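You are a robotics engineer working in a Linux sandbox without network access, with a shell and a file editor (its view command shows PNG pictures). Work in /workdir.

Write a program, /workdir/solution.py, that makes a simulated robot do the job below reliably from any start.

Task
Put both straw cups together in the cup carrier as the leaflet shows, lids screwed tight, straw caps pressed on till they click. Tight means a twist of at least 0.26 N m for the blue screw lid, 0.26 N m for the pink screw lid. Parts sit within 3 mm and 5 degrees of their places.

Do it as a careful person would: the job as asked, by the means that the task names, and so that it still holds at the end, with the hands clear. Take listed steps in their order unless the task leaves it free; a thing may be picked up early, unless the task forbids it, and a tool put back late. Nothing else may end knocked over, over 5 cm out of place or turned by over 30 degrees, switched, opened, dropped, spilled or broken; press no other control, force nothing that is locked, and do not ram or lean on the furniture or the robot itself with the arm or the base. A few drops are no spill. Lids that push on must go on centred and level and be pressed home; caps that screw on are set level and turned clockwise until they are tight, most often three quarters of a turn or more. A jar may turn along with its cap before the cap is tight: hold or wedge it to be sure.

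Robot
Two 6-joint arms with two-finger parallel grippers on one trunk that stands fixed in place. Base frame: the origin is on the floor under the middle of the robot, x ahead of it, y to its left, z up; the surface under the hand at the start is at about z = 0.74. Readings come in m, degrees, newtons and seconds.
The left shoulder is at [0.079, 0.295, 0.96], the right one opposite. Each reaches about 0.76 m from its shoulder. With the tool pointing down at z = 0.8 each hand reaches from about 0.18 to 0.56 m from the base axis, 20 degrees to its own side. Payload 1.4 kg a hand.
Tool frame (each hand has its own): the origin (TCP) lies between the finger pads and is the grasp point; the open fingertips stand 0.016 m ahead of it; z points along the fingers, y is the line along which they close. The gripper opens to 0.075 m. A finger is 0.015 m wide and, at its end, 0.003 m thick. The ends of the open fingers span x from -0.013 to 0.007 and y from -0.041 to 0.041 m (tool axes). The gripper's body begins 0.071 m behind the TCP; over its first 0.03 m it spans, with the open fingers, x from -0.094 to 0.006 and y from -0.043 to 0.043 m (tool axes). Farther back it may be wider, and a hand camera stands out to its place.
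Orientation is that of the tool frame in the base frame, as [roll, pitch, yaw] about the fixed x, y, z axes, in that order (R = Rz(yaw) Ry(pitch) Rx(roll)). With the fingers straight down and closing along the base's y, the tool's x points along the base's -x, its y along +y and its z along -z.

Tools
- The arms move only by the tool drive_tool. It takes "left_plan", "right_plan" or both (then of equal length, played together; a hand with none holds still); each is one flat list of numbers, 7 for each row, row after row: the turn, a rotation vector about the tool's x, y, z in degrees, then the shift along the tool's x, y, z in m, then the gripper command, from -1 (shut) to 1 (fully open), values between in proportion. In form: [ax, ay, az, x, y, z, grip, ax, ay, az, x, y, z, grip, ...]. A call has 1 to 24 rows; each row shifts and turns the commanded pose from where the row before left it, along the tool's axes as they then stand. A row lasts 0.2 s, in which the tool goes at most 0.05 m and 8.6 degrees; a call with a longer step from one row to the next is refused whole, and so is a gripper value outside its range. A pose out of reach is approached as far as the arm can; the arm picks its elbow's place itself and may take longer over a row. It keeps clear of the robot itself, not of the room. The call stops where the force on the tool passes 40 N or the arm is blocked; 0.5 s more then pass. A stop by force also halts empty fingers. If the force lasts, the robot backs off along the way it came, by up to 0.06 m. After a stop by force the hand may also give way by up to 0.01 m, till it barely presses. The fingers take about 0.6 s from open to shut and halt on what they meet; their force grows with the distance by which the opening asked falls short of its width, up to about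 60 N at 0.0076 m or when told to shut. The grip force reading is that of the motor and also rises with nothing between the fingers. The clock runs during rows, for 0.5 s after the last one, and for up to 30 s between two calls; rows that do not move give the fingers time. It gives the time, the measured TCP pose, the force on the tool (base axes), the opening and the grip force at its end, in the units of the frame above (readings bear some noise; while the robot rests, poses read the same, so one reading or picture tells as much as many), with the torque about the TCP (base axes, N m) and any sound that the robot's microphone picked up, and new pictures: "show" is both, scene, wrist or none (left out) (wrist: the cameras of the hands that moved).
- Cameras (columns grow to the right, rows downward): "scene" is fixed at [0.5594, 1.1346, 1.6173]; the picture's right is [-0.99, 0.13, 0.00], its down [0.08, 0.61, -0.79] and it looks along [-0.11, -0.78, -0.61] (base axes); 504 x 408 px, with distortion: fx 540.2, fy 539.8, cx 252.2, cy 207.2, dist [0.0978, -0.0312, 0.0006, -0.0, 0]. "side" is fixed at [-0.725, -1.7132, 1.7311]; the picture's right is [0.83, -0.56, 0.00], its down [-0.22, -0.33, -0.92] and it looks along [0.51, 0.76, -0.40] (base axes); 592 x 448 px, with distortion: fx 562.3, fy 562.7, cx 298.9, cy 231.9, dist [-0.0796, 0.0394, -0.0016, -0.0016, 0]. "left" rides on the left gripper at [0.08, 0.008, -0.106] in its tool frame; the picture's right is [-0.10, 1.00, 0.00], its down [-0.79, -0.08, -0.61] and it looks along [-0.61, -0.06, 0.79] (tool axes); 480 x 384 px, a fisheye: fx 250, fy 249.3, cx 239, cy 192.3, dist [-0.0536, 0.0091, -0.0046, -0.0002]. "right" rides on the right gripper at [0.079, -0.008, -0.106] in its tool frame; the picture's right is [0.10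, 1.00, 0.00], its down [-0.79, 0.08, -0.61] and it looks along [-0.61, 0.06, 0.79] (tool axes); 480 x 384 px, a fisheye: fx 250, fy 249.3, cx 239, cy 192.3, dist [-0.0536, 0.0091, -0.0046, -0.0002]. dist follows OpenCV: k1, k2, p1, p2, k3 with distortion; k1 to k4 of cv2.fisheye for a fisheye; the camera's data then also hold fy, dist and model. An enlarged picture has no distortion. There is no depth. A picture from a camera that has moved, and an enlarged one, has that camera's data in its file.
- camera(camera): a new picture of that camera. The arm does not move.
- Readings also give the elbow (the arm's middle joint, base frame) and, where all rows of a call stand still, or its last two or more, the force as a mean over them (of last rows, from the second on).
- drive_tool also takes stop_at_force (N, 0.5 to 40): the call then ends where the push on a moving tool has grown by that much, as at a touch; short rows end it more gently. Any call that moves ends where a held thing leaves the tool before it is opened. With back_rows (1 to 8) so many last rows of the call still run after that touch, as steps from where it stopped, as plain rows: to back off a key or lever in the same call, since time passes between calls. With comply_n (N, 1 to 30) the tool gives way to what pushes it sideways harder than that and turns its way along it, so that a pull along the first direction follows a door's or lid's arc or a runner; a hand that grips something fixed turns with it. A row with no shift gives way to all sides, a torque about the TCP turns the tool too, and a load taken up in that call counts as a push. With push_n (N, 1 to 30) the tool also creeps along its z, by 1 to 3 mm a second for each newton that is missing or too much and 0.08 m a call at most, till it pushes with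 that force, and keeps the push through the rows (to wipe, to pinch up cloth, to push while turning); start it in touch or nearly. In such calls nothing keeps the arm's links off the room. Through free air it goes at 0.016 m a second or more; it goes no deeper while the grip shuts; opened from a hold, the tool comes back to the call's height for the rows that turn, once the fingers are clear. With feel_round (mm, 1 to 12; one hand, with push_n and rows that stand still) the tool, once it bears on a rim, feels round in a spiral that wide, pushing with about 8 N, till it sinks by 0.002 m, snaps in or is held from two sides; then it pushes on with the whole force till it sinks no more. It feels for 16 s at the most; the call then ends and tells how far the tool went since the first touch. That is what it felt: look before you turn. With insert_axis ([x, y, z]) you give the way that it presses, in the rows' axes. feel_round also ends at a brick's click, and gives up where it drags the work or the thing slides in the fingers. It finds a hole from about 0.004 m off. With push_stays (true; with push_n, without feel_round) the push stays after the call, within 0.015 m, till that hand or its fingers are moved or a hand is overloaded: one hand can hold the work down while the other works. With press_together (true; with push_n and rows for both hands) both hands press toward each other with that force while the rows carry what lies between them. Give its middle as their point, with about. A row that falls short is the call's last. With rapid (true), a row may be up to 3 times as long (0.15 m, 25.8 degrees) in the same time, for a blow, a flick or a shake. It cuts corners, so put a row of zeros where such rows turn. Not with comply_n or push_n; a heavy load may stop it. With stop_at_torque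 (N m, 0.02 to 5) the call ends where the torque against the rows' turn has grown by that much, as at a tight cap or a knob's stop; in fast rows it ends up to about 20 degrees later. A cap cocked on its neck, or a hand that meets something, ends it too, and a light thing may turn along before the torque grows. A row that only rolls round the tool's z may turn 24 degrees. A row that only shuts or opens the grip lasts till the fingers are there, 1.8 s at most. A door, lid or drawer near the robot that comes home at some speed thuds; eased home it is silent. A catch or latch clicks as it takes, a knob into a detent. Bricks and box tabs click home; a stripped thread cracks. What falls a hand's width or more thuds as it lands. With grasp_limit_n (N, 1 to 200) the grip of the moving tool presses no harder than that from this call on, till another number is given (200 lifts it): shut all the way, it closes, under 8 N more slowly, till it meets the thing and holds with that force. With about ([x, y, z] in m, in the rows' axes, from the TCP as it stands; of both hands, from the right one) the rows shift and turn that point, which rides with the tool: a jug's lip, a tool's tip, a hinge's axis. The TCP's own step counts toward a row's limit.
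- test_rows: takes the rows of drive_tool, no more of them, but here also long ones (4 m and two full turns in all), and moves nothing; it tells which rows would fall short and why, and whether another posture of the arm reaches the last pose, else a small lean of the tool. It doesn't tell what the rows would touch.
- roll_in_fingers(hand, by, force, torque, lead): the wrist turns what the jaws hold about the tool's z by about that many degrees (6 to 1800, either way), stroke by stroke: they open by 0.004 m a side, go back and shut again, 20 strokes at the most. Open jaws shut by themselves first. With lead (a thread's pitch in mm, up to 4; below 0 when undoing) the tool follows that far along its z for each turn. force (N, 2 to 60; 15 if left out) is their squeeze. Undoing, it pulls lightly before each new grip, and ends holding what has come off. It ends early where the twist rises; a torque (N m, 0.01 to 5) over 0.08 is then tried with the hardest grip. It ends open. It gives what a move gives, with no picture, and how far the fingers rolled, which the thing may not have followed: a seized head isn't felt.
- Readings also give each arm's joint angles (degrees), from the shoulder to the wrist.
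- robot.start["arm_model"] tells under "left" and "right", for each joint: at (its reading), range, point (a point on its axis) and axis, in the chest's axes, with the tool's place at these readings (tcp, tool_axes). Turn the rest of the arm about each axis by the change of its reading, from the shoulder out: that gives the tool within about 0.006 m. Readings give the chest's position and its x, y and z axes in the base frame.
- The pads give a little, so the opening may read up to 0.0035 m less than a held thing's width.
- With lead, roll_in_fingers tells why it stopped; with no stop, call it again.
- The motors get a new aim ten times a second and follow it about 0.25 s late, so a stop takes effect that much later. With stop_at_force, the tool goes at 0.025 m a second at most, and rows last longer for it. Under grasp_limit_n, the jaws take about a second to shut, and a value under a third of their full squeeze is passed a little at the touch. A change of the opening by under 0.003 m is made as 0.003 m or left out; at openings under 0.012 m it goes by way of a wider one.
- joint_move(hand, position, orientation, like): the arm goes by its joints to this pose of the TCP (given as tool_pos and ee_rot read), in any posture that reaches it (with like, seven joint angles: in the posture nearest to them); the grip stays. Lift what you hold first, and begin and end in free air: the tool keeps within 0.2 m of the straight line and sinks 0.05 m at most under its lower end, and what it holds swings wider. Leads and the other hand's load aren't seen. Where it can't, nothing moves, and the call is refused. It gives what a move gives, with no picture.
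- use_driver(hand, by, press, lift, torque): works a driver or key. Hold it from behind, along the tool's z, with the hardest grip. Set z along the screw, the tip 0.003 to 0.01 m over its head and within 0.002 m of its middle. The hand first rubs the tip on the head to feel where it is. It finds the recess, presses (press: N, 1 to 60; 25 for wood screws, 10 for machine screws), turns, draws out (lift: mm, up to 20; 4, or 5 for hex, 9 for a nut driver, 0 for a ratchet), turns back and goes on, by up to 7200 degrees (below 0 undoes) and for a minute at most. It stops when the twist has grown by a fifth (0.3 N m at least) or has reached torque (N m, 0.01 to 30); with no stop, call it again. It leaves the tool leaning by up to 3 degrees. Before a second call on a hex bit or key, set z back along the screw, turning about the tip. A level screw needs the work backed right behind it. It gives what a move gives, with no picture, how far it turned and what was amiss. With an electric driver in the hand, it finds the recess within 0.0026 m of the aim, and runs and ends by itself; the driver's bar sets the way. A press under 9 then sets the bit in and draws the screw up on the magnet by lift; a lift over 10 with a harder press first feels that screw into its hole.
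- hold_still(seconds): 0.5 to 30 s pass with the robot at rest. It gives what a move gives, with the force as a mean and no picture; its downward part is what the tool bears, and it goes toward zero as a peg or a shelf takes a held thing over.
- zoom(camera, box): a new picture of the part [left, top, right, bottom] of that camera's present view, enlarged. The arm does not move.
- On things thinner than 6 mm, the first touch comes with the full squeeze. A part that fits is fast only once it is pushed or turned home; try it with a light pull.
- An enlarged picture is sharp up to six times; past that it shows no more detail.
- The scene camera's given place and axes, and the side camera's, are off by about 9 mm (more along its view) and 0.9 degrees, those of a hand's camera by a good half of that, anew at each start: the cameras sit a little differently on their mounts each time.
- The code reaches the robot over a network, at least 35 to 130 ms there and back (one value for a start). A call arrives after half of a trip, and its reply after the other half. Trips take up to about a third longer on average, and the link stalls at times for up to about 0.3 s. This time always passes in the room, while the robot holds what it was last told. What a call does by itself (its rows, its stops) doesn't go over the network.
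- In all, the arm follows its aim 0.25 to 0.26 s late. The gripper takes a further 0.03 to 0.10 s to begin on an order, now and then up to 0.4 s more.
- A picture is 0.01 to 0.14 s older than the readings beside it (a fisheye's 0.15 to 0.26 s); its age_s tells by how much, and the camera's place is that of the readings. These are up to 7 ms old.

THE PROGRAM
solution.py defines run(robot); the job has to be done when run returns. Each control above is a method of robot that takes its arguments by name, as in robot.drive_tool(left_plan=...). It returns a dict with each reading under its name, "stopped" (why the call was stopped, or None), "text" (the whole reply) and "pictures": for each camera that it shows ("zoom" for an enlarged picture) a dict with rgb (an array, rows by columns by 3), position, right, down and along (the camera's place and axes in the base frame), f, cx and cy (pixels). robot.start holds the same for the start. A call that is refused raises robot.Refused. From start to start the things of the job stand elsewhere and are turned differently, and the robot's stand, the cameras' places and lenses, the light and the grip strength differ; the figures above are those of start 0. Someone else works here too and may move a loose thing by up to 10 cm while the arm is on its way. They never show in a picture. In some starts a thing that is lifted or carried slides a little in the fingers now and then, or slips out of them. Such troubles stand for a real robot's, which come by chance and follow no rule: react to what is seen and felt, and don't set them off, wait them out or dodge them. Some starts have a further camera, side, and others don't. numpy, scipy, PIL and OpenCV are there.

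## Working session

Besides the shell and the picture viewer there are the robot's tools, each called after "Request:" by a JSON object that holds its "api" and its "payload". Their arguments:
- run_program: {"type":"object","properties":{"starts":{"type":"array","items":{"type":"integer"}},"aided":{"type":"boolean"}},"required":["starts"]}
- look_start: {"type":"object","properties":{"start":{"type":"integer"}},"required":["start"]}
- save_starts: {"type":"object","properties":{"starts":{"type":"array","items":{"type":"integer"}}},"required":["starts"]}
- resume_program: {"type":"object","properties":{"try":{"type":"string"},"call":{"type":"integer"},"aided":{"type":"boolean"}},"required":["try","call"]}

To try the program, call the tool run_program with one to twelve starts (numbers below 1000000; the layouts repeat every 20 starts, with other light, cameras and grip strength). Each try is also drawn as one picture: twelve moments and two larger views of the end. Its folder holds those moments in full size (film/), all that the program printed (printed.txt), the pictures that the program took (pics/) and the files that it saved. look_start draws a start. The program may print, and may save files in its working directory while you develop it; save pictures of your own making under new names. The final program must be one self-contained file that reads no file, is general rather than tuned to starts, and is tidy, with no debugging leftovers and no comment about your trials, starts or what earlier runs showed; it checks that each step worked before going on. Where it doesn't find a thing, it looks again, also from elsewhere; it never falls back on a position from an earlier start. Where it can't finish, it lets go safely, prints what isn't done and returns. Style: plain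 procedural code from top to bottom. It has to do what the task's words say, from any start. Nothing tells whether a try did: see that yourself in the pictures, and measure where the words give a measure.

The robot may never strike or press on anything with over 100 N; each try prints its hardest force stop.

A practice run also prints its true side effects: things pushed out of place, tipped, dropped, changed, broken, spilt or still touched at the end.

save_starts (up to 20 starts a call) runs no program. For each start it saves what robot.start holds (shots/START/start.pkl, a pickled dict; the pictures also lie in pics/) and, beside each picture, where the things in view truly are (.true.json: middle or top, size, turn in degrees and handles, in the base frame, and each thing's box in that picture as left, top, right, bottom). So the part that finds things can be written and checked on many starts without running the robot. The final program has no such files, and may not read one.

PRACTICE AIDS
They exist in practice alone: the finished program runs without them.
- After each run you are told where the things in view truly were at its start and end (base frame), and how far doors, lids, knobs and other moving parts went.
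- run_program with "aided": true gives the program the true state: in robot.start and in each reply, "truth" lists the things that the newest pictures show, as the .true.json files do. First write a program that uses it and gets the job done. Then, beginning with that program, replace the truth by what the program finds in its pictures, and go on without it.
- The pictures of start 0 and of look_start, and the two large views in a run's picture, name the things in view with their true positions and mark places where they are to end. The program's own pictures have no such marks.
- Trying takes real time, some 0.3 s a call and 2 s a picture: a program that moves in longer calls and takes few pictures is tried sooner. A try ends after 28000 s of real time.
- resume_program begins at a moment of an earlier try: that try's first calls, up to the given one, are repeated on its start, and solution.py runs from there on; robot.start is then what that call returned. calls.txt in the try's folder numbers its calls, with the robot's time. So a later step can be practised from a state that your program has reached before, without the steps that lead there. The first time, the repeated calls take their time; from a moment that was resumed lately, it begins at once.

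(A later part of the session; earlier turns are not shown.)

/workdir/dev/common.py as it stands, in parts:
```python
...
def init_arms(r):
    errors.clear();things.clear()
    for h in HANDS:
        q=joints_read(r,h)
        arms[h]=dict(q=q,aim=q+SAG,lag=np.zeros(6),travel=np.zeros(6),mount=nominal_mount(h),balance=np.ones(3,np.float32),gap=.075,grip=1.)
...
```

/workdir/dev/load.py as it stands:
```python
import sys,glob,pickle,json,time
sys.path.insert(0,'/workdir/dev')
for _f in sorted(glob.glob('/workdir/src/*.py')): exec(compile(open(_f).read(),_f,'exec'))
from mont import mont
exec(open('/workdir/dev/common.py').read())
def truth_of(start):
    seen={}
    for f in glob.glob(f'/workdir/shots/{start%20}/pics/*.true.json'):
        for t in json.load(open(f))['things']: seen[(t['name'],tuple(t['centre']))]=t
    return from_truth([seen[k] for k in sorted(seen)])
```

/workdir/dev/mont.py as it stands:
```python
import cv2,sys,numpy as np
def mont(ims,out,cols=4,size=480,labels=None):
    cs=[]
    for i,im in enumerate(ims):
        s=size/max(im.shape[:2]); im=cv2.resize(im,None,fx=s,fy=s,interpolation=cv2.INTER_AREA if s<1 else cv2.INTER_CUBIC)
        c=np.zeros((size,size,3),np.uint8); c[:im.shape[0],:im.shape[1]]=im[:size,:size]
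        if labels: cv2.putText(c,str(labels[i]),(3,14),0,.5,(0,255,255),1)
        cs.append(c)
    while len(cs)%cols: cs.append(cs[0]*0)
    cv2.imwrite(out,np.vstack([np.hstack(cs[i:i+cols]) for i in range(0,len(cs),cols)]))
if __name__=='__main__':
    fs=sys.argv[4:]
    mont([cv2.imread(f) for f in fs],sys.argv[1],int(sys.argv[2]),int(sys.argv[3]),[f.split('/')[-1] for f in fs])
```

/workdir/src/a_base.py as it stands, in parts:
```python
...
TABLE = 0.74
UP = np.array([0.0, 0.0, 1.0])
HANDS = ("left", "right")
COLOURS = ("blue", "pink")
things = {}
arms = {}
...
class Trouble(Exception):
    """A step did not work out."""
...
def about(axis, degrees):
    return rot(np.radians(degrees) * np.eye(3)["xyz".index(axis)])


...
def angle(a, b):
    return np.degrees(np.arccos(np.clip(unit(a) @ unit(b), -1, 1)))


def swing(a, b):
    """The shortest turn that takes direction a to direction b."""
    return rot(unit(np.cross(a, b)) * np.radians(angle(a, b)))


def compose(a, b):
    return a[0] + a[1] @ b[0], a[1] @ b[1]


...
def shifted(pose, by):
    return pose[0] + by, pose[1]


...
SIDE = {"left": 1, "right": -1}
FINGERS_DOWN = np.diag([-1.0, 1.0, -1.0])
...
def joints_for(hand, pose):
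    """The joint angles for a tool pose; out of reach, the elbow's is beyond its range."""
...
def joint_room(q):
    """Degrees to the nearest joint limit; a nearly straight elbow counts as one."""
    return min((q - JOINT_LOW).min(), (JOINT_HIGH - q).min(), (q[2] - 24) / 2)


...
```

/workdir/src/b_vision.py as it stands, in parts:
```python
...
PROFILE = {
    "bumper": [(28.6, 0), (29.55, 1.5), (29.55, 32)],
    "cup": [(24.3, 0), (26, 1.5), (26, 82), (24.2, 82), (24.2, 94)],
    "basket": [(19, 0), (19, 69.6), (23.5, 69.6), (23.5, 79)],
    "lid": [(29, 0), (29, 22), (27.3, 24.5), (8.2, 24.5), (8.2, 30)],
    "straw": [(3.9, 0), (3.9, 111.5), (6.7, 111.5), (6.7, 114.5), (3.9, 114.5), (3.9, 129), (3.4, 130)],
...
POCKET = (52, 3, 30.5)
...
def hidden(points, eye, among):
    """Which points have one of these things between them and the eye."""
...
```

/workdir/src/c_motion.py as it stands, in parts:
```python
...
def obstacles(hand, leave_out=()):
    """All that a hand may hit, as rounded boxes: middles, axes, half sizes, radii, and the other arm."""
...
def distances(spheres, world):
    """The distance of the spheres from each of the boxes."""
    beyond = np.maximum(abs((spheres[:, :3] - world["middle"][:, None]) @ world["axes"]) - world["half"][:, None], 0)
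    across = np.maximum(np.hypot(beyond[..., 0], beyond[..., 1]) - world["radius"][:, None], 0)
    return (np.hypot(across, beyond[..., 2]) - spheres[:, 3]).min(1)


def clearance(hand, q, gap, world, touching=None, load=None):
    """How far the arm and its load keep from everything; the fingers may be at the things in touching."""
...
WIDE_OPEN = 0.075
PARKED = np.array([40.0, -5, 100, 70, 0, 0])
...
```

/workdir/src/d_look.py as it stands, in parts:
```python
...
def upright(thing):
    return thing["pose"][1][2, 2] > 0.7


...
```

Request:
{"api": "resume_program", "payload": {"try": "010_start5", "call": 180, "aided": true}}

```text
start 5: the program ran to its end; ended at 261 s after 37 calls; force stops 0; side effects: sc pink lid is still touched; picture: runs/011_start5/film.png
truly, at the start (base frame, m): cup carrier middle [0.452, -0.14, 0.748], turned -90.0 degrees; blue bumper middle [0.394, 0.027, 0.756], turned 171.0 degrees; blue cup middle [0.245, -0.013, 0.787], turned -27.0 degrees; fruit basket middle [0.591, 0.222, 0.779], turned -90.0 degrees; blue straw middle [0.555, -0.178, 0.81], turned 13.0 degrees; pink bumper middle [0.392, -0.474, 0.756], turned 13.0 degrees; pink cup middle [0.494, -0.336, 0.787], turned -178.0 degrees; fruit basket middle [0.351, -0.365, 0.779], turned -154.0 degrees; pink straw middle [0.569, -0.237, 0.81], turned 13.0 degrees; blue screw lid middle [0.434, 0.191, 0.755], turned 141.0 degrees; blue straw cap middle [0.594, -0.058, 0.749], turned 21.0 degrees; pink screw lid middle [0.32, -0.282, 0.755], turned -159.0 degrees; pink straw cap middle [0.717, -0.339, 0.749], turned 11.0 degrees; straw stand middle [0.562, -0.208, 0.76], turned -77.0 degrees
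truly, at the end (base frame, m): cup carrier middle [0.452, -0.14, 0.748], turned -90.0 degrees; blue bumper middle [0.394, 0.027, 0.756], turned 171.0 degrees; blue cup middle [0.245, -0.013, 0.787], turned -27.0 degrees; fruit basket middle [0.591, 0.222, 0.779], turned -90.0 degrees; blue straw middle [0.555, -0.178, 0.81], turned 13.0 degrees; pink bumper middle [0.453, -0.191, 0.761], turned 4.0 degrees; pink cup middle [0.453, -0.19, 0.796], turned -1.0 degrees; fruit basket middle [0.455, -0.19, 0.813], turned 38.0 degrees; pink straw middle [0.569, -0.237, 0.81], turned 13.0 degrees; blue screw lid middle [0.434, 0.191, 0.755], turned 141.0 degrees; blue straw cap middle [0.594, -0.058, 0.749], turned 21.0 degrees; pink screw lid middle [0.454, -0.189, 0.846], turned -141.0 degrees; pink straw cap middle [0.717, -0.339, 0.749], turned 11.0 degrees; straw stand middle [0.562, -0.208, 0.76], turned -77.0 degrees; leaflet middle [0.749, -0.025, 0.873], turned -95.0 degrees
| nk bumper [0.453, -0.193] z0.745 yaw 32 t0 | p carrier [0.452, -0.14] z0.74 yaw -90 t0
[204 247s] press 25 [-0.2  -0.28 -4.51] 2.1 F [-0.4 -0.5 23. ] T [0.24 0.19 0.08] gap 0.0562 J6 20.5
[205 249s] turn -105 [-0.69 -1.35 -4.61] 2.5 F [-0.1 -1.2 22.4] T [ 0.33 -0.08  0.39] gap 0.0562 J6 8.2
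[205 249s]       lag [-0.18  6.49  4.29  0.56 -0.12 -2.97]
[206 249s]      truth screw lid [0.453, -0.193] z0.83 yaw -67 t1 | pink cup [0.453, -0.193] z0.749 yaw 72 t1 | nk bumper [0.453, -0.193] z0.745 yaw 27 t0 | p carrier [0.452, -0.14] z0.74 yaw -90 t0
[207 251s] turn -120 [-0.57 -2.1  -4.63] 2.6 F [-2.7 -1.4 21.6] T [ 0.34 -0.21  0.34] gap 0.0562 J6 -6.4
[207 251s]       lag [-0.08  6.62  4.04  0.92 -0.53 -2.64]
[208 251s]      truth screw lid [0.453, -0.193] z0.83 yaw -82 t1 | pink cup [0.453, -0.193] z0.749 yaw 56 t1 | nk bumper [0.453, -0.193] z0.745 yaw 24 t0 | p carrier [0.452, -0.14] z0.74 yaw -90 t0
[209 253s] turn -135 [-1.26 -1.47 -4.25] 2.6 F [-2.7 -1.6 22.1] T [ 0.38 -0.22  0.39] gap 0.0562 J6 -20.4
[209 253s]       lag [-0.32  6.82  3.77  0.93 -0.73 -3.04]
[210 253s]      truth screw lid [0.453, -0.192] z0.83 yaw -97 t1 | pink cup [0.453, -0.193] z0.748 yaw 42 t1 | nk bumper [0.453, -0.193] z0.745 yaw 21 t0 | p carrier [0.452, -0.14] z0.74 yaw -90 t0
[211 255s] press 33 [ -4.47  -1.91 -10.2 ] 3.6 F [ 0.6 -0.4 26.7] T [ 0.35 -0.39  0.11] gap 0.0562 J6 -22.4
[212 257s] turn -150 [ -4.75  -2.98 -10.29] 3.7 F [-1.3 -1.2 27.6] T [ 0.42 -0.4   0.43] gap 0.0562 J6 -34.3
[212 257s]       lag [-0.13  8.33  4.75  0.9  -1.55 -3.69]
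[213 257s]      truth screw lid [0.454, -0.192] z0.83 yaw -111 t1 | pink cup [0.453, -0.192] z0.748 yaw 28 t1 | nk bumper [0.453, -0.193] z0.745 yaw 16 t0 | p carrier [0.452, -0.14] z0.74 yaw -90 t0
[214 259s] turn -165 [ -4.5   -2.33 -10.11] 3.8 F [-1.1 -1.7 27.3] T [ 0.37 -0.49  0.46] gap 0.0562 J6 -49.2
[214 259s]       lag [-0.24  8.06  5.11  0.46 -1.82 -3.42]
[215 259s]      truth screw lid [0.454, -0.191] z0.83 yaw -126 t1 | pink cup [0.453, -0.191] z0.748 yaw 13 t1 | nk bumper [0.453, -0.193] z0.745 yaw 12 t0 | p carrier [0.452, -0.14] z0.74 yaw -90 t0
[216 261s] turn -180 [-4.33 -0.17 -8.79] 3.4 F [ 0.1 -1.5 26.6] T [ 0.35 -0.5   0.44] gap 0.0562 J6 -63.9
[216 261s]       lag [-0.43  7.7   5.03  0.56 -2.37 -3.47]
[217 261s]      truth screw lid [0.454, -0.189] z0.83 yaw -141 t1 | pink cup [0.453, -0.19] z0.748 yaw -1 t1 | nk bumper [0.453, -0.191] z0.745 yaw 4 t0 | p carrier [0.452, -0.14] z0.74 yaw -90 t0
[217 261s] real 728
```

```bash
cd /workdir; cut -c1-250 runs/011*/printed.txt | head -40
```

```text
[185 224s]   look r innov [ 0.1  0.   0.  -1.5 -0.6 -0.8] carrier:164/0.9 bbumper:84/0.9 bcup:72/0.6 bk1:160/0.4 bstraw:84/0.8 pbumper:38/0.5 pcup:75/0.4 bcap:28/0.9 plid:124/0.6 stand:30/0.9 
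[185 224s] 125 [ 0.45 -0.19  0.83]
[189 229s] STATE regripped
[190 231s] press 5 [-0.75  0.4  -0.98] 0.1 F [ 1.1 -0.7  2.1] T [-0.02  0.06  0.04] gap 0.0562 J6 109.8
[191 233s] turn -15 [ 0.26  1.27 -0.91] 0.4 F [-2.4 -1.4  1.2] T [-0.01  0.04  0.08] gap 0.0562 J6 94.8
[191 233s]       lag [ 0.13  0.93  0.32 -0.06  0.32 -0.9 ]
[192 233s]      truth screw lid [0.453, -0.194] z0.831 yaw 21 t1 | pink cup [0.453, -0.194] z0.749 yaw 152 t1 | nk bumper [0.454, -0.193] z0.745 yaw 40 t0 | p carrier [0.452, -0.14] z0.74 yaw -90 t0
[193 235s] turn -30 [ 0.87  1.   -1.03] 0.5 F [-1.2 -1.8  4. ] T [0.01 0.06 0.07] gap 0.0562 J6 79.5
[193 235s]       lag [ 0.07  1.24  0.27 -0.03 -0.23 -0.89]
[194 235s]      truth screw lid [0.453, -0.194] z0.831 yaw 6 t1 | pink cup [0.453, -0.194] z0.749 yaw 137 t1 | nk bumper [0.454, -0.193] z0.745 yaw 39 t0 | p carrier [0.452, -0.14] z0.74 yaw -90 t0
[195 237s] turn -45 [ 1.    0.74 -1.2 ] 0.9 F [-3.4 -1.6  2.9] T [0.06 0.11 0.07] gap 0.0562 J6 64.6
[195 237s]       lag [-0.16  1.51  0.4  -0.16 -0.19 -1.07]
[196 237s]      truth screw lid [0.452, -0.194] z0.83 yaw -9 t1 | pink cup [0.453, -0.194] z0.749 yaw 123 t1 | nk bumper [0.454, -0.193] z0.745 yaw 39 t0 | p carrier [0.452, -0.14] z0.74 yaw -90 t0
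[197 239s] press 15 [ 0.39  0.5  -3.04] 1.1 F [-1.1 -0.4 13.4] T [-0.03  0.21  0.09] gap 0.0562 J6 64.2
[198 241s] turn -60 [ 0.86 -0.2  -2.91] 1.4 F [-2.  -0.9 14.5] T [0.13 0.21 0.17] gap 0.0562 J6 50.4
[198 241s]       lag [-0.16  3.94  2.58  0.05  0.49 -1.8 ]
[199 241s]      truth screw lid [0.452, -0.193] z0.83 yaw -23 t1 | pink cup [0.453, -0.193] z0.748 yaw 113 t1 | nk bumper [0.454, -0.193] z0.745 yaw 36 t0 | p carrier [0.452, -0.14] z0.74 yaw -90 t0
[200 243s] turn -75 [ 0.54 -0.68 -2.89] 1.6 F [-1.  -0.9 13.2] T [0.04 0.28 0.18] gap 0.0562 J6 36.3
[200 243s]       lag [-0.26  4.18  2.22  0.21  0.32 -2.22]
[201 243s]      truth screw lid [0.452, -0.193] z0.83 yaw -38 t1 | pink cup [0.453, -0.193] z0.748 yaw 99 t1 | nk bumper [0.453, -0.193] z0.745 yaw 34 t0 | p carrier [0.452, -0.14] z0.74 yaw -90 t0
[202 245s] turn -90 [ 0.82 -1.23 -2.97] 1.9 F [-2.4 -1.3 12.9] T [0.1  0.24 0.21] gap 0.0562 J6 21.7
[202 245s]       lag [-0.24  4.08  2.35  0.08  0.1  -2.05]
[203 245s]      truth screw lid [0.453, -0.193] z0.83 yaw -53 t1 | pink cup [0.453, -0.193] z0.748 yaw 84 t1 | nk bumper [0.453, -0.193] z0.745 yaw 32 t0 | p carrier [0.452, -0.14] z0.74 yaw -90 t0
[204 247s] press 25 [-0.2  -0.28 -4.51] 2.1 F [-0.4 -0.5 23. ] T [0.24 0.19 0.08] gap 0.0562 J6 20.5
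[205 249s] turn -105 [-0.69 -1.35 -4.61] 2.5 F [-0.1 -1.2 22.4] T [ 0.33 -0.08  0.39] gap 0.0562 J6 8.2
[205 249s]       lag [-0.18  6.49  4.29  0.56 -0.12 -2.97]
[206 249s]      truth screw lid [0.453, -0.193] z0.83 yaw -67 t1 | pink cup [0.453, -0.193] z0.749 yaw 72 t1 | nk bumper [0.453, -0.193] z0.745 yaw 27 t0 | p carrier [0.452, -0.14] z0.74 yaw -90 t0
[207 251s] turn -120 [-0.57 -2.1  -4.63] 2.6 F [-2.7 -1.4 21.6] T [ 0.34 -0.21  0.34] gap 0.0562 J6 -6.4
[207 251s]       lag [-0.08  6.62  4.04  0.92 -0.53 -2.64]
[208 251s]      truth screw lid [0.453, -0.193] z0.83 yaw -82 t1 | pink cup [0.453, -0.193] z0.749 yaw 56 t1 | nk bumper [0.453, -0.193] z0.745 yaw 24 t0 | p carrier [0.452, -0.14] z0.74 yaw -90 t0
[209 253s] turn -135 [-1.26 -1.47 -4.25] 2.6 F [-2.7 -1.6 22.1] T [ 0.38 -0.22  0.39] gap 0.0562 J6 -20.4
[209 253s]       lag [-0.32  6.82  3.77  0.93 -0.73 -3.04]
[210 253s]      truth screw lid [0.453, -0.192] z0.83 yaw -97 t1 | pink cup [0.453, -0.193] z0.748 yaw 42 t1 | nk bumper [0.453, -0.193] z0.745 yaw 21 t0 | p carrier [0.452, -0.14] z0.74 yaw -90 t0
[211 255s] press 33 [ -4.47  -1.91 -10.2 ] 3.6 F [ 0.6 -0.4 26.7] T [ 0.35 -0.39  0.11] gap 0.0562 J6 -22.4
[212 257s] turn -150 [ -4.75  -2.98 -10.29] 3.7 F [-1.3 -1.2 27.6] T [ 0.42 -0.4   0.43] gap 0.0562 J6 -34.3
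[212 257s]       lag [-0.13  8.33  4.75  0.9  -1.55 -3.69]
[213 257s]      truth screw lid [0.454, -0.192] z0.83 yaw -111 t1 | pink cup [0.453, -0.192] z0.748 yaw 28 t1 | nk bumper [0.453, -0.193] z0.745 yaw 16 t0 | p carrier [0.452, -0.14] z0.74 yaw -90 t0
[214 259s] turn -165 [ -4.5   -2.33 -10.11] 3.8 F [-1.1 -1.7 27.3] T [ 0.37 -0.49  0.46] gap 0.0562 J6 -49.2
[214 259s]       lag [-0.24  8.06  5.11  0.46 -1.82 -3.42]
[215 259s]      truth screw lid [0.454, -0.191] z0.83 yaw -126 t1 | pink cup [0.453, -0.191] z0.748 yaw 13 t1 | nk bumper [0.453, -0.193] z0.745 yaw 12 t0 | p carrier [0.452, -0.14] z0.74 yaw -90 t0
```

```bash
cd /workdir; ls runs/011_start5/pics | head -40; python3 - <<'EOF'
import pickle,glob,cv2,numpy as np
log=pickle.load(open('runs/011_start5/log.pkl','rb'))
for n,name,r,aims in log:
    if name=='drive_tool': print(n,r['right_finger_force'],r['right_finger_gap'],r['right_joint angles'])
fs=sorted(glob.glob('runs/011_start5/pics/*right.png'))
ims=[cv2.resize(cv2.imread(f)[80:240,140:340],None,fx=2,fy=2,interpolation=cv2.INTER_CUBIC) for f in (fs[-12],fs[-4],fs[-3])]
cv2.imwrite('v/z.png',np.hstack(ims))
EOF
```

```text
220_right.json
220_right.png
228_right.json
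228_right.png
230_right.json
230_right.png
232_right.json
232_right.png
235_right.json
235_right.png
238_right.json
238_right.png
240_right.json
240_right.png
243_right.json
243_right.png
245_right.json
245_right.png
247_right.json
247_right.png
251_right.json
251_right.png
253_right.json
253_right.png
255_right.json
255_right.png
181 0.0 0.075 [18.3, 33.5, 0.0, 89.3, 60.1, 81.2, -109.8]
182 0.0 0.075 [17.8, 32.3, 0.0, 92.3, 56.0, 81.5, -109.8]
183 0.0 0.075 [17.9, 32.2, 0.0, 91.2, 57.0, 81.4, -109.8]
184 0.0 0.075 [17.9, 32.1, 0.0, 91.5, 56.3, 81.4, -109.8]
186 0.1 0.075 [17.8, 32.2, 0.0, 91.5, 57.2, 81.5, -109.8]
187 0.1 0.075 [17.9, 32.5, 0.0, 90.8, 57.0, 81.6, -110.0]
188 0.2 0.075 [17.8, 32.2, 0.0, 91.7, 56.8, 81.5, -110.0]
189 55.8 0.0562 [17.7, 32.1, 0.0, 91.7, 56.8, 81.4, -109.9]
190 56.2 0.0562 [17.8, 32.1, 0.0, 91.8, 56.7, 81.3, -109.8]
191 55.8 0.0562 [18.2, 32.4, 0.0, 91.5, 54.3, 81.3, -94.8]
193 55.7 0.0562 [18.1, 32.5, 0.0, 91.4, 51.7, 81.6, -79.5]
195 55.5 0.0562 [18.1, 32.7, 0.0, 91.1, 49.5, 82.8, -64.6]
197 56.5 0.0562 [18.0, 33.0, 0.0, 91.0, 49.5, 82.7, -64.1]
198 56.1 0.0562 [17.8, 33.3, 0.0, 90.6, 47.9, 84.2, -50.3]
200 56.5 0.0562 [17.5, 33.4, 0.0, 90.6, 46.3, 86.2, -36.2]
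202 56.0 0.0562 [17.1, 33.9, 0.0, 89.8, 45.8, 88.5, -21.6]
204 55.2 0.0562 [17.0, 34.2, 0.0, 89.8, 45.8, 88.2, -20.5]
205 56.0 0.0562 [16.6, 34.7, 0.0, 89.0, 46.2, 90.4, -8.2]
207 56.0 0.0562 [16.0, 34.9, 0.0, 88.6, 46.6, 92.9, 6.4]
209 55.5 0.0562 [15.8, 35.1, 0.0, 88.2, 47.6, 95.5, 20.3]
211 55.6 0.0562 [15.7, 36.0, 0.0, 88.2, 47.9, 95.4, 22.3]
212 56.0 0.0562 [15.2, 36.2, 0.0, 87.9, 49.4, 97.2, 34.3]
214 56.3 0.0562 [15.0, 36.5, 0.0, 87.2, 51.8, 99.2, 49.2]
216 55.4 0.0562 [14.7, 36.4, 0.0, 87.2, 53.9, 100.1, 63.9]
```

View /workdir/v/z.png

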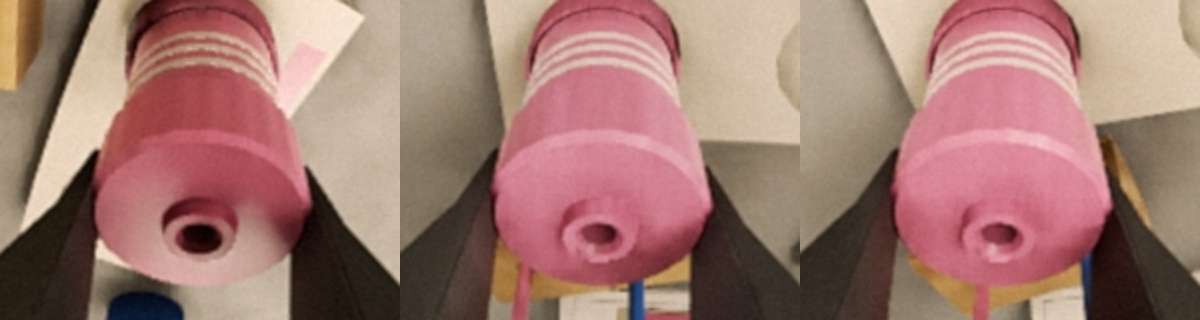

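```bash
cd /workdir
cat > src/f_plan.py <<'EOF'
# ---------------------------------------------------------------- choosing grasps
# A part is pinched across its axis, a little ahead of the TCP. Tilt is the angle between the
# fingers and that axis, spin the turn about it.

PINCH = 0.009
PINCH_HEIGHT = {"bumper": 0.025, "cup": 0.066, "basket": 0.075, "lid": 0.012, "straw": 0.1245, "cap": 0.011}
WIDTH = {"bumper": 0.059, "cup": 0.052, "basket": 0.047, "lid": 0.058, "straw": 0.008, "cap": 0.018}
# How high a part's foot sits over that of the part it goes on, and how far above that it meets the opening.
SEAT = {"bumper": 0.005, "cup": 0.004, "basket": 0.0244, "lid": 0.082, "straw": -0.055, "cap": 0.115}
ENTRY = {"bumper": 0.0116, "cup": 0.028, "basket": 0.0696, "lid": 0.0215, "straw": 0.085, "cap": 0.015}
HOVER = 0.04
TILTS = range(-180, 180, 5)


def axis_frame(pose):
    """A round part's pose with a spin that depends on its axis alone."""
    p, R = pose
    if R[2, 2] > 0.7:
        return p, swing(UP, R[:, 2])
    if R[2, 2] < -0.7:
        return p, swing(-UP, R[:, 2]) @ about("y", 180)
    return p, about("z", np.degrees(np.arctan2(R[1, 2], R[0, 2]))) @ about("y", angle(R[:, 2], UP))


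def grasp_pose(pose, height, tilt, spin):
    p, R = axis_frame(pose)
    tool = R @ about("z", spin) @ about("y", -tilt) @ FINGERS_DOWN
    return p + height * R[:, 2] - PINCH * tool[:, 2], tool


def opening(kind):
    return min(WIDE_OPEN, WIDTH[kind] + 0.028)


def stack_under(name):
    """The names of a thing and of all that bears it."""
    return [name] + stack_under(things[name]["on"]) if name else []


def joint_strain(hand, poses):
    """The joints for some tool poses, and what speaks against them; infinite where they can't be had."""
    joints, room = [], 90
    for pose in poses:
        joints.append(joints_for(hand, pose))
        room = min(room, joint_room(joints[-1]))
        if room < 3:
            return np.inf, joints
    return max(0, 14 - room) ** 2 / 25 + (joints[0][4] / 45) ** 2 + (joints[0][5] / 100) ** 2, joints


def crowding(hand, joints, gap, world, touching):
    free = 1000 * min(clearance(hand, q, gap, world, touching) for q in joints)
    return max(0, 24 - free) ** 2 / 40 if free > 3 else np.inf


def grips_at(name, pose, height, lifts, gap, base, keys):
    """For each (hand, tilt) that can hold a part at a pose and at lifts over it: the least cost and its spin."""
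    touching, grips = [name] + stack_under(base), {}
    others = [thing for other, thing in things.items() if other not in touching and not thing.get("held")]
    worlds = {hand: obstacles(hand, [name]) for hand in HANDS}
    watched = pose[0] + pose[1][:, 2] * (ENTRY[things[name]["kind"]] if base else height)
    for hand, tilt in keys:
        options = []
        for spin in range(-180, 180, 15 if abs(pose[1][2, 2]) > 0.7 else 180):
            tool = grasp_pose(pose, height, tilt, spin)
            if tool[1][2, 2] < 0.4:
                options.append((*joint_strain(hand, [shifted(tool, lift * UP) for lift in lifts]), spin, tool))
        for cost, joints, spin, tool in sorted(options, key=lambda option: option[0]):
            if cost >= grips.get((hand, tilt), [np.inf])[0]:
                break
            eye = compose(shifted(tool, lifts[1] * UP), arms[hand]["mount"])[0]
            cost += crowding(hand, joints, gap, worlds[hand], touching) + 6 * hidden(watched[None], eye, others)[0]
            cost += ((angle(tool[1][:, 2], -UP) - 10) / 35) ** 2
            if cost < grips.get((hand, tilt), [np.inf])[0]:
                grips[hand, tilt] = cost, spin
    return grips


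def best_transfer(height, here, there):
    """The cheapest grip that serves at two places, as a plan; its cost is infinite if there is none."""
    plans = [dict(hand=key[0], tilt=key[1], height=height, spin=here[key][1], place_spin=there[key][1],
                  cost=here[key][0] + there[key][0]) for key in here if key in there]
    return min(plans, key=lambda plan: plan["cost"], default=dict(cost=np.inf))


def resting(kind, spot, heading=None):
    """The pose of a part that stands on the table at a spot, or lies there with its top toward a heading."""
    if heading is None:
        return np.array([*spot, TABLE]), np.eye(3)
    R = about("z", heading) @ about("y", 90)
    return np.array([*spot, TABLE + WIDTH[kind] / 2]) - R[:, 2] * PROFILE[kind][-1][1] / 2000, R


def free_spots(name):
    """Roomy places on the table within easy reach, the best first."""
    world = obstacles("left", [name])
    spots = np.array([(x, y) for x in np.arange(0.27, 0.6, 0.025) for y in np.arange(-0.45, 0.46, 0.025)])
    room = np.array([distances(np.array([[*spot, TABLE + 0.01, 0], [*spot, TABLE + 0.09, 0]]), world).min() for spot in spots])
    near = np.linalg.norm(spots - things[name]["pose"][0][:2], axis=1)
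    merit = np.minimum(room, 0.11) - 0.15 * np.hypot(spots[:, 0] - 0.38, 0.5 * spots[:, 1]) - 0.05 * near
    chosen = []
    for i in np.argsort(-merit):
        if room[i] > 0.03 + max(WIDTH[things[name]["kind"]], PROFILE[things[name]["kind"]][-1][1] / 1000) / 2:
            if all(np.linalg.norm(spots[i] - other) > 0.09 for other in chosen):
                chosen.append(spots[i])
    return chosen[:8]


def plan_move(name, base):
    """How to move a part toward its seat: straight there, or to a place on the table ("relay") to be taken anew."""
    part = things[name]
    kind, pose = part["kind"], part["pose"]
    height, keys = PINCH_HEIGHT[kind], [(hand, tilt) for hand in HANDS for tilt in TILTS]
    if pose[1][2, 2] < -0.7:
        height = min(height, PROFILE[kind][-1][1] / 1000 - 0.018)
    lifts = (0, 0.05 if part["on"] else HOVER, HOVER / 2)
    here = grips_at(name, pose, height, lifts, opening(kind), part["on"], keys)
    seat_lifts = (0, ENTRY[kind] + 0.015, ENTRY[kind] / 2)
    home = grips_at(name, seat_of(name, base), height, seat_lifts, WIDTH[kind] + 0.014, base, keys)
    best = best_transfer(height, here, home)
    if upright(part):
        headings = [None] if kind != "straw" else []
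    else:
        headings = [*range(0, 360, 30)] + [None] * (kind not in ("straw", "cap"))
    for spot in free_spots(name) if best["cost"] > 12 else ():
        for heading in headings:
            relay = resting(kind, spot, heading)
            there = grips_at(name, relay, height, (0, HOVER), opening(kind), None, {**here, **home})
            plan = best_transfer(height, here, there)
            plan.update(relay=relay, cost=plan["cost"] + 6 + min(40, best_transfer(height, there, home)["cost"]))
            best = min(best, plan, key=lambda plan: plan["cost"])
        if best["cost"] < 14:
            break
    if best["cost"] == np.inf:
        raise Trouble(f"no hand can move the {name}")
    return best


def stroke_spins(name, hand, tilt):
    """The spins, in clockwise order, of the longest stroke that a hand can give a lid at a tilt."""
    world, runs = obstacles(hand, [name]), [[]]
    free = {}
    for spin in range(0, 360, 10):
        cost, joints = joint_strain(hand, [grasp_pose(things[name]["pose"], PINCH_HEIGHT["lid"], tilt, spin)])
        free[spin] = cost < np.inf and joint_room(joints[0]) > 7 and crowding(hand, joints, WIDE_OPEN, world, stack_under(name)) < 5
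    for spin in range(720, 0, -10):
        runs += [runs.pop() + [spin]] if free[spin % 360] else [[]]
    return max(runs, key=len)


def seat_of(name, base):
    """The pose that a part has when it is home on its base."""
    kind, (p, R) = things[name]["kind"], things[base]["pose"]
    if kind == "bumper":
        across = POCKET[0] * (-1 if things[name]["colour"] == "blue" else 1)
        p = p + R @ [across / 1000, POCKET[1] / 1000, 0]
    R = swing(UP, R[:, 2])
    return p + SEAT[kind] * R[:, 2], R


EOF
cat dev/t18.py; cat > dev/t19.py <<'EOF'
exec(open('/workdir/dev/load.py').read())
for s in map(int,sys.argv[1:]):
    r=pickle.load(open(f'/workdir/shots/{s}/start.pkl','rb')); init_arms(r); things.update(truth_of(s))
    for h in HANDS: arms[h]['q']=PARKED*[SIDE[h],1,1,1,1,1]
    out=[];t0=time.time()
    if len([k for k in things if k!='leaflet'])<14: print(s,'incomplete',len(things)); continue
    for kind in PROFILE:
        for i,c in enumerate(COLOURS):
            name=f'{c} {kind}' if kind!='basket' else f'basket {i+1}'
            base={'bumper':'carrier','cup':f'{c} bumper','basket':f'{c} cup','lid':f'{c} cup','straw':f'{c} lid','cap':f'{c} straw'}[kind]
            txt=''
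            for hop in range(3):
                try: p=plan_move(name,base)
                except Trouble as e: txt+='NONE'; break
                txt+=f"{p['hand'][0]}{p['tilt']}/{p['cost']:.0f}"
                if 'relay' not in p: break
                txt+='>'; things[name]['pose']=p['relay']
            things[name].update(pose=seat_of(name,base),on=base)
            if kind=='lid':
                best=max(((len(stroke_spins(name,h,t))*10-10-t,h,t) for h in HANDS for t in range(0,55,10)))
                txt+=f"[{best[1][0]}{best[2]}:{best[0]+best[2]}]"
            if kind=='cap':
                g=grips_at(name,things[name]['pose'],.011,(0,.025),.04,base,[(h,t) for h in HANDS for t in range(0,60,5)])
                k=min(g,key=lambda k:g[k][0]+k[1]/5); txt+=f"[{k[0][0]}{k[1]}/{g[k][0]:.0f}]"
            out.append(txt)
    print(s,' '.join(out),f'{time.time()-t0:.0f}s',flush=True)
EOF
(python3 dev/t19.py 0 1 2 3 4 5 6 7 8 9 > /tmp/a.txt 2>&1 &  python3 dev/t19.py 10 11 12 13 14 15 16 17 18 19 > /tmp/b.txt 2>&1; wait); cat /tmp/a.txt /tmp/b.txt
```

```text
exec(open('/workdir/dev/load.py').read())
S=pickle.load(open('shots/5/start.pkl','rb'))
for st in range(20):
    init_arms(S)
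    for h in HANDS: arms[h]['q']=PARKED*[SIDE[h],1,1,1,1,1]
    things.update(truth_of(st)); t0=time.time()
    if 'stand' in things and 'leaflet' not in things:
        p=things['stand']['pose'][0]; things['leaflet']=dict(kind='leaflet',colour='white',on=None,pose=(np.array([p[0]+.07,p[1],.74]),about('z',-90)@about('x',60)))
    base={c:'carrier' for c in COLOURS}; out=[]
    for kind in ('bumper','cup','basket','lid','straw','cap'):
        for c in COLOURS:
            names=[f'{c} {kind}'] if kind!='basket' else [n for n in things if n.startswith('basket') and not things[n]['on']]
            plans=[(plan_transfer(n,seat_of(n,base[c]),base[c]),n) for n in names]
            pl,n=min(plans,key=lambda x:x[0]['cost'] if x[0] else 1e9)
            out.append(f"{kind[:2]}:"+(f"{pl['hand'][0]}{pl['tilt']}/{pl['cost']:.0f}" if pl else 'NONE'))
            things[n]['pose']=seat_of(n,base[c]); things[n]['on']=base[c]; base[c]=n
    print(st,' '.join(out),'%.1fs'%(time.time()-t0))
0 l20/0 r20/0 l25/0 l10/0 r15/0 l25/0 l25/4[r0:220] r10/3[r0:220] l40/1 r40/2 l-100/10>l55/3[r0/1] l-50/5[r0/0] 20s
1 l10/0 r25/0 l10/0 r20/0 l10/0 r25/0 l30/4[l0:220] r20/4[l10:210] l40/2 r40/2 l-50/4[l0/0] r-50/5[l15/0] 19s
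2 r-10/0 r10/0 r30/1 r10/0 r10/0 r40/1 l20/3[r0:220] r15/3[r0:230] r35/1 r35/1 l110/10>l65/3[r0/0] r-75/12[r10/0] 21s
3 l15/0 l20/0 l45/2 r55/7 l25/0 r55/4 l20/3[l40:150] l35/4[l10:210] l45/2 l50/3 l105/10>l65/3[l25/0] r95/6[l20/0] 19s
4 l25/0 r10/0 l10/0 r10/0 r10/0 r20/0 l10/3[r0:230] r10/3[r0:230] r15/0 r10/0 l65/3[r0/0] r75/7[r0/0] 20s
5 r10/0 r15/0 r-5/0 r10/0 r10/0 l50/3 l30/4[r0:220] r5/3[r0:230] r20/0 r25/0 NONE[r0/2] r-45/8[r0/1] 22s
6 l10/0 r-10/0 r40/2 r15/0 r10/0 r10/0 l15/3[r0:230] r25/4[r0:230] r25/0 r20/0 l-50/4[r0/0] r-50/4[r0/0] 20s
7 l-25/1 r10/0 l10/0 r15/0 l10/0 r10/0 l10/3[r0:230] r-5/3[r0:220] l25/0 r30/1 l-55/11[r0/1] r115/14>r75/6[r0/0] 22s
8 l-10/0 r10/0 l10/0 r30/1 l10/0 r25/0 l10/3[r0:220] r10/3[l0:220] l35/1 r40/1 l55/3[r0/0] r60/4[l0/2] 21s
9 r-10/1 r10/0 l15/0 r25/0 r10/0 l30/1 l20/3[r0:230] r35/4[r0:220] r45/2 r40/1 r-50/11[r0/0] r60/3[r10/0] 20s
10 l10/0 l10/0 l40/2 l20/0 r45/2 l20/0 l10/3[l0:220] r40/5[l0:220] l40/1 r35/1 l80/5[l0/1] r55/3[l10/0] 18s
11 incomplete 13
12 r10/0 r10/0 l35/1 r10/0 l20/0 r35/1 r15/3[r0:230] r-10/3[r0:230] r15/0 r15/0 l-50/5[r0/0] NONE[r0/0] 23s
13 l15/0 r10/0 l45/3 r10/0 r10/0 r25/0 l15/3[r0:230] r20/3[r0:220] l50/3 r45/2 l-95/14>l55/3[r0/1] r55/4[r10/0] 23s
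14 r10/0 r10/0 l20/0 r30/1 r15/0 r40/2 r10/3[r0:220] r10/3[r0:220] r30/1 r25/1 NONE[r10/0] r90/10[r0/1] 22s
15 l10/0 l15/0 l10/0 r25/1 l45/2 l55/6 l10/3[l0:220] r40/5[l0:230] l35/1 r40/1 l120/10>l70/3[l0/1] r75/4[l0/0] 20s
16 l10/0 r10/0 l25/0 r20/0 l20/0 r15/0 l15/3[l10:210] r10/3[r0:220] r35/1 r30/1 r85/5[l15/1] r-50/4[r0/2] 19s
17 l30/1 r10/0 l10/0 r10/0 l10/0 r10/0 l10/3[l0:230] r40/5[r0:220] r35/1 r35/1 l100/9>l65/3[l0/1] l-50/4[r0/2] 21s
18 l10/0 r10/0 r20/0 r10/0 r25/0 l25/0 l25/4[l10:210] r10/3[r0:220] r35/1 r25/1 l-50/5[l10/1] r-50/4[r10/0] 19s
19 l-10/1 r15/0 l15/0 r10/0 l35/1 r35/1 l20/4[l10:210] r10/3[r0:220] r35/1 r30/1 l70/4[l15/1] r-50/4[r0/2] 21s
```

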